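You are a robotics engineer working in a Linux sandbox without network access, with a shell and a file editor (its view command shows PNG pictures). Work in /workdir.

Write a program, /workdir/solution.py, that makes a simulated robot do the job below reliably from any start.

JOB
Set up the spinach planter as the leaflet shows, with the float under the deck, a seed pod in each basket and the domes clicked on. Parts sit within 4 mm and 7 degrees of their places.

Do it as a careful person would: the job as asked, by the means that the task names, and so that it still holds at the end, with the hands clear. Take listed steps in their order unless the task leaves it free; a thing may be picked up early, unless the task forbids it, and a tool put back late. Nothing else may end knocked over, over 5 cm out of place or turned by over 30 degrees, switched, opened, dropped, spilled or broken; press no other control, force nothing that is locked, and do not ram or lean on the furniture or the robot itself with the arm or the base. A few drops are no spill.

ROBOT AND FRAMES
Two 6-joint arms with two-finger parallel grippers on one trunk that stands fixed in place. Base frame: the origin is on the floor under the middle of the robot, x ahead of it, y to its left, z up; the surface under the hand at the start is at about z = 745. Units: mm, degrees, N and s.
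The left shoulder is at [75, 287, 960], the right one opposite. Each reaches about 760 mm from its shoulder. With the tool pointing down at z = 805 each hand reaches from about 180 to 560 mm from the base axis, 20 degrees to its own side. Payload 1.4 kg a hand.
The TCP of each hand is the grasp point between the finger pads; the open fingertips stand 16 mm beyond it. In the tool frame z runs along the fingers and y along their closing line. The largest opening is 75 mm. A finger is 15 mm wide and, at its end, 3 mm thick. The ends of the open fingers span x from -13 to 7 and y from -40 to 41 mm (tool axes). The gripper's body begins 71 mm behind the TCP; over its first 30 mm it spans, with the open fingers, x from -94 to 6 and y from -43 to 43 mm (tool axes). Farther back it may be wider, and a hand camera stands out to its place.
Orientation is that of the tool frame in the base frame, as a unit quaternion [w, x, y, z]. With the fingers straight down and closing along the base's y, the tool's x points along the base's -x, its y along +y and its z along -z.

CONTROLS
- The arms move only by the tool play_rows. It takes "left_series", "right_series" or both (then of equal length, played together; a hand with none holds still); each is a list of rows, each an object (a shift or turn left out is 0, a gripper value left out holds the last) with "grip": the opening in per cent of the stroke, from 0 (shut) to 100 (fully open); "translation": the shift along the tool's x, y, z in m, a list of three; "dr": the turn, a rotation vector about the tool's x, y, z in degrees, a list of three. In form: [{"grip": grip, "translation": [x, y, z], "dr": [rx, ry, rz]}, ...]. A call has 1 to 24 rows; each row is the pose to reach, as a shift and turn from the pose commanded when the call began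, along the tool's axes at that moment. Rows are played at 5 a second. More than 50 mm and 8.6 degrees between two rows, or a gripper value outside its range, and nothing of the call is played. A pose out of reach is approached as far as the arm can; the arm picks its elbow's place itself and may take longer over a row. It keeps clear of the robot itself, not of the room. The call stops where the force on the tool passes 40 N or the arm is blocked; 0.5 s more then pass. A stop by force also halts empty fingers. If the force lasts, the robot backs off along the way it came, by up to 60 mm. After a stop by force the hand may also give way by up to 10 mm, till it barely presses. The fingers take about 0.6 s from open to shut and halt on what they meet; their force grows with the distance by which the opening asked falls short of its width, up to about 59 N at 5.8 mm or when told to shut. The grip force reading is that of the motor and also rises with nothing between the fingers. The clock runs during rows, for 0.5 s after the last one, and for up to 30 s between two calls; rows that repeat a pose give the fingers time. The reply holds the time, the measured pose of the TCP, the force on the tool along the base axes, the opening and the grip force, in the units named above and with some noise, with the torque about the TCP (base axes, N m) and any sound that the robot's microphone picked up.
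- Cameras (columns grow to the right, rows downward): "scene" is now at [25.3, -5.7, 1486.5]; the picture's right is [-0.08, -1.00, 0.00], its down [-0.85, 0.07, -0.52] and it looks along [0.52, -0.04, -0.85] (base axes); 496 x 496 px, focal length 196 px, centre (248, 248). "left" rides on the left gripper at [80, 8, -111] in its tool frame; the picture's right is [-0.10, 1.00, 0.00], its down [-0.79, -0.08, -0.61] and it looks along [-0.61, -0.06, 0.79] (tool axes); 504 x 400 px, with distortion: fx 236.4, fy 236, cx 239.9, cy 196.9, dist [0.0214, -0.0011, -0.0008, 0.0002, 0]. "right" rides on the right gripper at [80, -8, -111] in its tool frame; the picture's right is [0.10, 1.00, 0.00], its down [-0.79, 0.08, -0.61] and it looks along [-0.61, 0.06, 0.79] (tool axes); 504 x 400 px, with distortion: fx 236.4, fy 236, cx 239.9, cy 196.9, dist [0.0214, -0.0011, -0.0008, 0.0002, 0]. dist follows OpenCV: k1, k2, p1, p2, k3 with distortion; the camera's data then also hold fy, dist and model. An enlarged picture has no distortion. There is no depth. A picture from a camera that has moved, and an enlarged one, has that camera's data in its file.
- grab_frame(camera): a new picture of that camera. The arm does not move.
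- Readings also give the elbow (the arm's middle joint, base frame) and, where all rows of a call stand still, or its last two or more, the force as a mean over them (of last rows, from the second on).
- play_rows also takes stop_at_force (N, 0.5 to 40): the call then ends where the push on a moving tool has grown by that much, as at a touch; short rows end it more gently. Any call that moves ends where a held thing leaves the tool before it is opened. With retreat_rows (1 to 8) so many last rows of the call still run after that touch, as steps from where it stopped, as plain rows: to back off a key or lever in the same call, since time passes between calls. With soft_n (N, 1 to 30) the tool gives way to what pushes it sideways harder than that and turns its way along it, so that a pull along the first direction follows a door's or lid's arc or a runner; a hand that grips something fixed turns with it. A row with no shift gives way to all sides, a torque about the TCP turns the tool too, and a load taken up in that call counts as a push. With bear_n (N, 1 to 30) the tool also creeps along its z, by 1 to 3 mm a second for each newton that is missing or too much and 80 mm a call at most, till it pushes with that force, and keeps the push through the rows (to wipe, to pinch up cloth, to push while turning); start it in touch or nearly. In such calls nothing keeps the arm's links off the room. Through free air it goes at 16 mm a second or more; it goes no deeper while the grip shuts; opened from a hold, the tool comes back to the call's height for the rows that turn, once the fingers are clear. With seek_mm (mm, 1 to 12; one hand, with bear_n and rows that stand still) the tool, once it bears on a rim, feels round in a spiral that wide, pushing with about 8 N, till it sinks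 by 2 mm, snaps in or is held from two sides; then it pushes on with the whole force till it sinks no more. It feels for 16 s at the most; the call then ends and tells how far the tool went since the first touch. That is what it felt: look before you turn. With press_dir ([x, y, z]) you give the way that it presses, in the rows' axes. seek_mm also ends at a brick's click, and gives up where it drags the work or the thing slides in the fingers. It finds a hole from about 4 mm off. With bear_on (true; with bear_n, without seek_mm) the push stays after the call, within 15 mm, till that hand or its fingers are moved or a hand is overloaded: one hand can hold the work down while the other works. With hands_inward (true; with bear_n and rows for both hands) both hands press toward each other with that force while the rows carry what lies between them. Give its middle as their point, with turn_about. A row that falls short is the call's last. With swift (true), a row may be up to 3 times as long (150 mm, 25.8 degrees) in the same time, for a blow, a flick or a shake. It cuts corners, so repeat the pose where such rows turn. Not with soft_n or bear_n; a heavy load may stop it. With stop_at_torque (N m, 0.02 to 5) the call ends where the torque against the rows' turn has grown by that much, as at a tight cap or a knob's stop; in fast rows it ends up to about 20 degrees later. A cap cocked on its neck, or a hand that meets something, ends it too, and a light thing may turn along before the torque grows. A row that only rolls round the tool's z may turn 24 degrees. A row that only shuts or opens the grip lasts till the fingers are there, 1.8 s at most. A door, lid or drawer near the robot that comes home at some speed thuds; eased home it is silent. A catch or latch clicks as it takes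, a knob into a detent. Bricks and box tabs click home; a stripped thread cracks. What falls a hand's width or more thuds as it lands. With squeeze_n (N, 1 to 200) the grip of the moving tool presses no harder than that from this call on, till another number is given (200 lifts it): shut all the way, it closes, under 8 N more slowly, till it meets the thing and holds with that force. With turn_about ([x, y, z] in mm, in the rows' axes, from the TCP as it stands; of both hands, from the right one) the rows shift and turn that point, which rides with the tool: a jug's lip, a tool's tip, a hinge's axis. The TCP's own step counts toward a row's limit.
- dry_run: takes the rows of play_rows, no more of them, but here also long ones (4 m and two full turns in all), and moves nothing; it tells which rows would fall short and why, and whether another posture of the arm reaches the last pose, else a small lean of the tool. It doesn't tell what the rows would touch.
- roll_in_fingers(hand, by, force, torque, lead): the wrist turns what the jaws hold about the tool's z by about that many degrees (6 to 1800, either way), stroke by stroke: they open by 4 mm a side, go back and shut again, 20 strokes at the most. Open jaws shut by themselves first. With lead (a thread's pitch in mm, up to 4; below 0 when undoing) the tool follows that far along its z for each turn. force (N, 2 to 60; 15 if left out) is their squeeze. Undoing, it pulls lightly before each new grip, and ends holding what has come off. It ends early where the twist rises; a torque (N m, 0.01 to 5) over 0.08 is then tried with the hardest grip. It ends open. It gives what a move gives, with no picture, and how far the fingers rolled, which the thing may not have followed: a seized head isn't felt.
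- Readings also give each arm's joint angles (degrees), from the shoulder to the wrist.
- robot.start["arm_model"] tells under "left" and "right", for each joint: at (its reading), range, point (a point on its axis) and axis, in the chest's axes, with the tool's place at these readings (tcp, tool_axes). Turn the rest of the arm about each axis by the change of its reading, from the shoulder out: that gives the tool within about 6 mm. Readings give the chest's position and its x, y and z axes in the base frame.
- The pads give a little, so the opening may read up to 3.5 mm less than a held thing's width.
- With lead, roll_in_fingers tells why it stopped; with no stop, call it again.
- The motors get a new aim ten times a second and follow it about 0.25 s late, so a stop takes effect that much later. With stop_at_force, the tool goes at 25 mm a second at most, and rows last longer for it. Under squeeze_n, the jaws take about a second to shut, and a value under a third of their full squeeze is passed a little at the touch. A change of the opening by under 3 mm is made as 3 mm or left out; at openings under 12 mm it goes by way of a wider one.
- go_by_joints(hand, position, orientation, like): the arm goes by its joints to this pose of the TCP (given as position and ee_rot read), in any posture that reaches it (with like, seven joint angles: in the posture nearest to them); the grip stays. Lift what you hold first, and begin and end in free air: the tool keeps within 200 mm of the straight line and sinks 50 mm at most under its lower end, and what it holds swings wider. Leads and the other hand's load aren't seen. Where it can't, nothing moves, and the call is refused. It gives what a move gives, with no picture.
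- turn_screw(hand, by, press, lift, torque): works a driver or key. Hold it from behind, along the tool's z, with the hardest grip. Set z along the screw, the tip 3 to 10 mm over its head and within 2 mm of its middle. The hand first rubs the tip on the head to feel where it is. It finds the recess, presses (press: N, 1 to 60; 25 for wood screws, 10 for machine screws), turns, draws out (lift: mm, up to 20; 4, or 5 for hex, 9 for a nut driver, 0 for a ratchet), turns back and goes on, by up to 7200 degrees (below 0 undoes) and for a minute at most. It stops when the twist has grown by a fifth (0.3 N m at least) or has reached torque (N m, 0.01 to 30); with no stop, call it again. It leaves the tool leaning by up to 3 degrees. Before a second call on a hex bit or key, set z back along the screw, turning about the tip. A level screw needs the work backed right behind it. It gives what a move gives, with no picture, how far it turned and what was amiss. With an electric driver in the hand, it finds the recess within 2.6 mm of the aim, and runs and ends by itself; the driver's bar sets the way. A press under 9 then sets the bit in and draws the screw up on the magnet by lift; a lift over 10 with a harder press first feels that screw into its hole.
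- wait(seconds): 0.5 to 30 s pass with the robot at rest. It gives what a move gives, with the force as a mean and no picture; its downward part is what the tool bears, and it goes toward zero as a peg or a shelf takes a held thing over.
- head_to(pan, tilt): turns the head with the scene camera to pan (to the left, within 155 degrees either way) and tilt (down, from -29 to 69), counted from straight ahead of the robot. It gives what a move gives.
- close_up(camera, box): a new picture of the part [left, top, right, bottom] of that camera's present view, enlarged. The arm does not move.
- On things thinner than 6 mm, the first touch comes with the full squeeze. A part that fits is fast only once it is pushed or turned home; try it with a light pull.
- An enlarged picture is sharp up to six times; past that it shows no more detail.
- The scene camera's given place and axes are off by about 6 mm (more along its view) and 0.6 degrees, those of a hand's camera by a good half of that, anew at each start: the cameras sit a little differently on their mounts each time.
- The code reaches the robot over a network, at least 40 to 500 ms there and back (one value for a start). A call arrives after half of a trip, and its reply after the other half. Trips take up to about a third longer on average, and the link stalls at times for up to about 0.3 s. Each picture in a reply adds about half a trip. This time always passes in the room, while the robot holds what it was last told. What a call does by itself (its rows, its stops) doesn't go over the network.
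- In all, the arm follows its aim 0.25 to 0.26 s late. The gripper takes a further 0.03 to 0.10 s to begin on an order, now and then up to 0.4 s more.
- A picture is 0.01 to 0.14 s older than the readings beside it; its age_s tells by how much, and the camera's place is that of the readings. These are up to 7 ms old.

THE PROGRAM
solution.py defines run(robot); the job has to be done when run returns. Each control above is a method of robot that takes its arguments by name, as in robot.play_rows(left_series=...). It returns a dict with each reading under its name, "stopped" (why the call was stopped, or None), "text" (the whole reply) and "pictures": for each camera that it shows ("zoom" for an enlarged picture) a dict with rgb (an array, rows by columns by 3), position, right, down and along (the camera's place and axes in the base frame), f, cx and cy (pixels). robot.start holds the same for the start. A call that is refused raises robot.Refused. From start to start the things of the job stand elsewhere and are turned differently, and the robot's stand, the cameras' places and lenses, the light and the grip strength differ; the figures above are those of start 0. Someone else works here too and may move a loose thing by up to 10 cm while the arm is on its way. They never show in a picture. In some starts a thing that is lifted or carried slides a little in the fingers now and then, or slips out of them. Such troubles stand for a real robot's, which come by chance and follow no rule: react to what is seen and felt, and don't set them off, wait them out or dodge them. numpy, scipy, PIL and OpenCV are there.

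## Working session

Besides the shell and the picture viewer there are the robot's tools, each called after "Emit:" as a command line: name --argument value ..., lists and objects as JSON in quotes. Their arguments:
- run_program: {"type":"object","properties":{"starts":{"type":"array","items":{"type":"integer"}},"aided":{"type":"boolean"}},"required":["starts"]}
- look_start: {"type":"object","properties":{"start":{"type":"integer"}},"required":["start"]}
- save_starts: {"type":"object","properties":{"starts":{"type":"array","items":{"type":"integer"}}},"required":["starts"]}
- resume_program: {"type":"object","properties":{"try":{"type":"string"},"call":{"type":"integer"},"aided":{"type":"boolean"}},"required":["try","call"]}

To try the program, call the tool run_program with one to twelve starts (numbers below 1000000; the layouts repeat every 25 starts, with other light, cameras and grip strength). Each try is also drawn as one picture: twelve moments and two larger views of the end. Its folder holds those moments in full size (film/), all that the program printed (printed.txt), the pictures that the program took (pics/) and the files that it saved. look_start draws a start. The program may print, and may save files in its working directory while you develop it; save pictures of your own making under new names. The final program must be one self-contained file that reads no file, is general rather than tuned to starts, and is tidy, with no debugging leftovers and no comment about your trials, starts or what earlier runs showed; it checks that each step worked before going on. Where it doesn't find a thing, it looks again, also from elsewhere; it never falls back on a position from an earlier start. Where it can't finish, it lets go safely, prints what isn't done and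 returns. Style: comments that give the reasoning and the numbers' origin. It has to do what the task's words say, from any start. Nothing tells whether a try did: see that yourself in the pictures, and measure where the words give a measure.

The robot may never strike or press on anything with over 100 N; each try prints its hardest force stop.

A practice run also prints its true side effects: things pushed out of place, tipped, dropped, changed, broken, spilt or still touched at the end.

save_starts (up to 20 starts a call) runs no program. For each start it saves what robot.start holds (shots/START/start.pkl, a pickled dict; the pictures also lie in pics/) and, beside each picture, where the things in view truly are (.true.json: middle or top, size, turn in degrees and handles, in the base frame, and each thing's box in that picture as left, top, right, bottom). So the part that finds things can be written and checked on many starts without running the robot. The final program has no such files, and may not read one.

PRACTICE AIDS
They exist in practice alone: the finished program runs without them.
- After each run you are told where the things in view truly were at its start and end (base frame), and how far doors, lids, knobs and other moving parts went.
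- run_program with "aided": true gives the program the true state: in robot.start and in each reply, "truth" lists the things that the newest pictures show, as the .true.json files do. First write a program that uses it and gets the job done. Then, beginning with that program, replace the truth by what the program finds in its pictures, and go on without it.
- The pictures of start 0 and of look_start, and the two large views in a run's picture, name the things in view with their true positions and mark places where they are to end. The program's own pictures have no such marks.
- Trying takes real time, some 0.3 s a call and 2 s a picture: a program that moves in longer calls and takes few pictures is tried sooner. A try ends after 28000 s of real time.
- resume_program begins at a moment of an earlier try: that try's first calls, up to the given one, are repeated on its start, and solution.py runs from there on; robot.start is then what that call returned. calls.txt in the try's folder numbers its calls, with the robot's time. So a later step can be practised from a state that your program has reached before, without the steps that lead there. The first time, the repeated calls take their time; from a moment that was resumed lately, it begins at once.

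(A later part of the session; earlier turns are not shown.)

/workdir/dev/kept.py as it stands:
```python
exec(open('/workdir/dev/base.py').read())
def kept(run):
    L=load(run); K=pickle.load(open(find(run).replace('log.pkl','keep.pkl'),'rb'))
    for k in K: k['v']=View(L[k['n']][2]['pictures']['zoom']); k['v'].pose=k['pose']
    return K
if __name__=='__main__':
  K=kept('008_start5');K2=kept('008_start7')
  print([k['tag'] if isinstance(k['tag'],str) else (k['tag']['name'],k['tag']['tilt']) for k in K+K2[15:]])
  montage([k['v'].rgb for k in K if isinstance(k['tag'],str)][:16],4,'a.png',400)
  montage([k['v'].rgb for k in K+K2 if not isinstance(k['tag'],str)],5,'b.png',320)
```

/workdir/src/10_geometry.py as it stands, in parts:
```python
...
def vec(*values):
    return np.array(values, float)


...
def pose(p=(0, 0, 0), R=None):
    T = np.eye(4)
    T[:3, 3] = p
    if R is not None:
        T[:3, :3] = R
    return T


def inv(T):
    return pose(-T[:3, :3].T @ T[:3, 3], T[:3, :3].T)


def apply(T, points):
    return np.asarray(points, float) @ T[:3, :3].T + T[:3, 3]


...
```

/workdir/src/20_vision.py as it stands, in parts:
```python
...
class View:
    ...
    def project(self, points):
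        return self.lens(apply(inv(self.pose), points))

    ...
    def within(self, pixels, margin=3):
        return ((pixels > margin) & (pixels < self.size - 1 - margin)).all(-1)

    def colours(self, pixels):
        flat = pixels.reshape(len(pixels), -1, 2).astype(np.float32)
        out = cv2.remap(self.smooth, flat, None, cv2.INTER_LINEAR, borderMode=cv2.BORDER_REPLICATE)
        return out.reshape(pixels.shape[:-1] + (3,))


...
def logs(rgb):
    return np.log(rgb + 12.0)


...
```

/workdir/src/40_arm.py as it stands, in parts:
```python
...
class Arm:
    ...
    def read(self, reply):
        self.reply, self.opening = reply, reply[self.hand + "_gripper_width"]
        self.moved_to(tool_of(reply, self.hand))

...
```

```bash
cd /workdir
cat > dev/data.py <<'EOF'
exec(open('/workdir/dev/kept.py').read().split("if __name__")[0])
NAMES={'net basket':'basket','spinach seed pod':'pod','grow dome':'dome','water float':'float','lamp post':'post'}
def truths(K):
    out={}
    for k in K:
        for t in k['truth'] or []: out[(t['name'],tuple(np.round(t['centre'])))]=t
    out=list(out.values())
    d=[t for t in out if t['name']=='planter deck'][0]
    true_tank=pose(vec(d['centre'][0]-100,d['centre'][1],757))
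    M=K[0]['tank']@inv(true_tank)
    return [dict(t,at=apply(M,t['centre'])) for t in out]
EOF
cat > dev/t.py <<'EOF'
exec(open('/workdir/dev/data.py').read())
def feat(c): 
    L=logs(c); return np.stack([L[...,1],L[...,0]-L[...,1],L[...,1]-L[...,2]],-1)
def stats(v,items,tag):
    F=feat(v.smooth).reshape(-1,3); w=F[(F[:,1]>0.2)&(F[:,2]>0.1)]; wood=np.median(w,0)
    line=f'{tag} wood {wood} a5-95 {np.percentile(w[:,1]-wood[1],[2,98])}'
    for name in ('basket','pod','dome','float'):
        P=[]
        for n,p in items:
            if n==name and v.within(v.project(p),10):
                g=np.array([(a,b,0) for a in range(-6,7,2) for b in range(-6,7,2)])@v.pose[:3,:3].T*(1 if name=='pod' else 2 if name!='float' else .3)
                P.append(feat(v.colours(v.project(p+g)))-wood)
        if P: P=np.vstack(P); line+=f' | {name} {np.median(P,0)} {np.percentile(P[:,1],[15,85])}'
    print(line)
for s in (27,53,79,106,134,161):
    K=kept(f'009_start{s}'); T=[(NAMES[t['name']],t['at']) for t in truths(K) if t['name'] in NAMES]
    for k in (K[0],K[2]): stats(k['v'],T,s)
for r,off in (('008_start5',(3,12,0)),('008_start7',(0,11,0))):
  for k in kept(r):
    if not isinstance(k['tag'],str): stats(k['v'],[(NAMES[k['tag']['name']],k['tag']['centre']+vec(*off))],k['tag']['tilt'])
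EOF
python3 dev/t.py | sed 's/  */ /g'
```

```text
27 wood [4.7 0.41 0.5 ] a5-95 [-0.19 0.07] | basket [-0.81 -0.22 -0.35] [-0.28 -0.05] | pod [-0.83 -0.12 -0.32] [-0.16 -0.1 ]
27 wood [4.7 0.36 0.4 ] a5-95 [-0.15 0.08] | dome [ 0.3 -0.3 -0.27] [-0.34 -0.26] | float [-0.81 0.86 -0.09] [0.81 0.88]
53 wood [4.71 0.37 0.49] a5-95 [-0.16 0.08] | basket [-0.86 -0.23 -0.36] [-0.26 -0.07] | pod [-0.66 -0.11 -0.3 ] [-0.13 -0.09]
53 wood [4.72 0.31 0.35] a5-95 [-0.1 0.13] | dome [ 0.41 -0.28 -0.28] [-0.34 -0.23] | float [-0.66 0.73 -0.12] [0.52 0.79]
79 wood [4.83 0.4 0.47] a5-95 [-0.18 0.1 ] | basket [-0.69 -0.19 -0.33] [-0.27 -0.08] | pod [-0.74 -0.1 -0.31] [-0.12 -0.07]
79 wood [4.83 0.37 0.41] a5-95 [-0.16 0.1 ] | dome [ 0.29 -0.31 -0.29] [-0.33 -0.27] | float [-0.77 0.79 -0.14] [0.75 0.82]
106 wood [4.79 0.37 0.45] a5-95 [-0.13 0.1 ] | basket [-0.76 -0.21 -0.33] [-0.26 -0.05] | pod [-0.81 -0.06 -0.26] [-0.08 -0.03]
106 wood [4.82 0.32 0.36] a5-95 [-0.11 0.15] | dome [ 0.31 -0.25 -0.23] [-0.29 -0.22] | float [-0.77 0.7 -0.1 ] [0.54 0.76]
134 wood [4.83 0.34 0.42] a5-95 [-0.14 0.11] | basket [-0.8 -0.2 -0.32] [-0.26 -0.05] | pod [-0.81 -0.08 -0.26] [-0.1 -0.05]
134 wood [4.9 0.28 0.32] a5-95 [-0.08 0.12] | dome [ 0.25 -0.25 -0.24] [-0.3 -0.21] | float [-0.74 0.75 -0.16] [0.7 0.77]
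161 wood [4.68 0.39 0.46] a5-95 [-0.19 0.06] | basket [-0.81 -0.24 -0.33] [-0.29 -0.08] | pod [-0.67 -0.13 -0.3 ] [-0.15 -0.11]
161 wood [4.72 0.36 0.45] a5-95 [-0.15 0.07] | dome [ 0.56 -0.33 -0.34] [-0.36 -0.29] | float [-0.29 0.66 -0.27] [0.57 0.71]
0 wood [4.49 0.4 0.4 ] a5-95 [-0.16 0.05] | basket [-0.4 -0.24 -0.28] [-0.27 0.01]
0 wood [4.5 0.39 0.38] a5-95 [-0.15 0.06] | basket [-0.79 -0.21 -0.26] [-0.26 -0.08]
84 wood [4.49 0.38 0.41] a5-95 [-0.1 0.06] | pod [-0.26 -0.08 -0.23] [-0.09 -0.07]
84 wood [4.44 0.37 0.39] a5-95 [-0.13 0.07] | pod [-0.54 -0.12 -0.28] [-0.13 -0.11]
0 wood [4.47 0.39 0.37] a5-95 [-0.14 0.06] | pod [-0.31 -0.09 -0.2 ] [-0.11 -0.08]
0 wood [4.43 0.36 0.32] a5-95 [-0.14 0.08] | pod [-0.61 -0.05 -0.16] [-0.08 0.01]
180 wood [4.64 0.37 0.43] a5-95 [-0.13 0.06] | basket [-0.97 -0.16 -0.28] [-0.24 -0.05]
0 wood [5. 0.32 0.29] a5-95 [-0.05 0.05] | dome [ 0.23 -0.27 -0.22] [-0.29 -0.25]
0 wood [4.99 0.28 0.22] a5-95 [-0.05 0.13] | dome [ 0.18 -0.25 -0.12] [-0.27 -0.21]
0 wood [4.63 0.31 0.36] a5-95 [-0.09 0.09] | pod [-0.68 -0.08 -0.23] [-0.11 -0.05]
0 wood [4.6 0.34 0.34] a5-95 [-0.11 0.06] | basket [-0.91 -0.19 -0.22] [-0.27 -0.04]
0 wood [4.6 0.31 0.32] a5-95 [-0.09 0.09] | basket [-0.74 -0.21 -0.23] [-0.25 -0.1 ]
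0 wood [4.89 0.34 0.34] a5-95 [-0.08 0.05] | dome [ 0.23 -0.28 -0.2 ] [-0.31 -0.22]
0 wood [4.93 0.31 0.24] a5-95 [-0.09 0.88] | dome [ 0.17 -0.26 -0.09] [-0.3 -0.23]
180 wood [4.92 0.32 0.37] a5-95 [-0.08 0.07] | dome [ 0.02 -0.21 -0.21] [-0.27 0. ]
180 wood [4.97 0.3 0.32] a5-95 [-0.09 0.07] | dome [ 0.07 -0.26 -0.12] [-0.28 -0.16]
0 wood [4.83 0.33 0.33] a5-95 [-0.09 0.59] | float [ 0.52 -0.22 -0.27] [-0.24 0.25]
0 wood [4.89 0.3 0.24] a5-95 [-0.07 0.83] | float [-0.4 0.4 -0. ] [-0.04 0.86]
```

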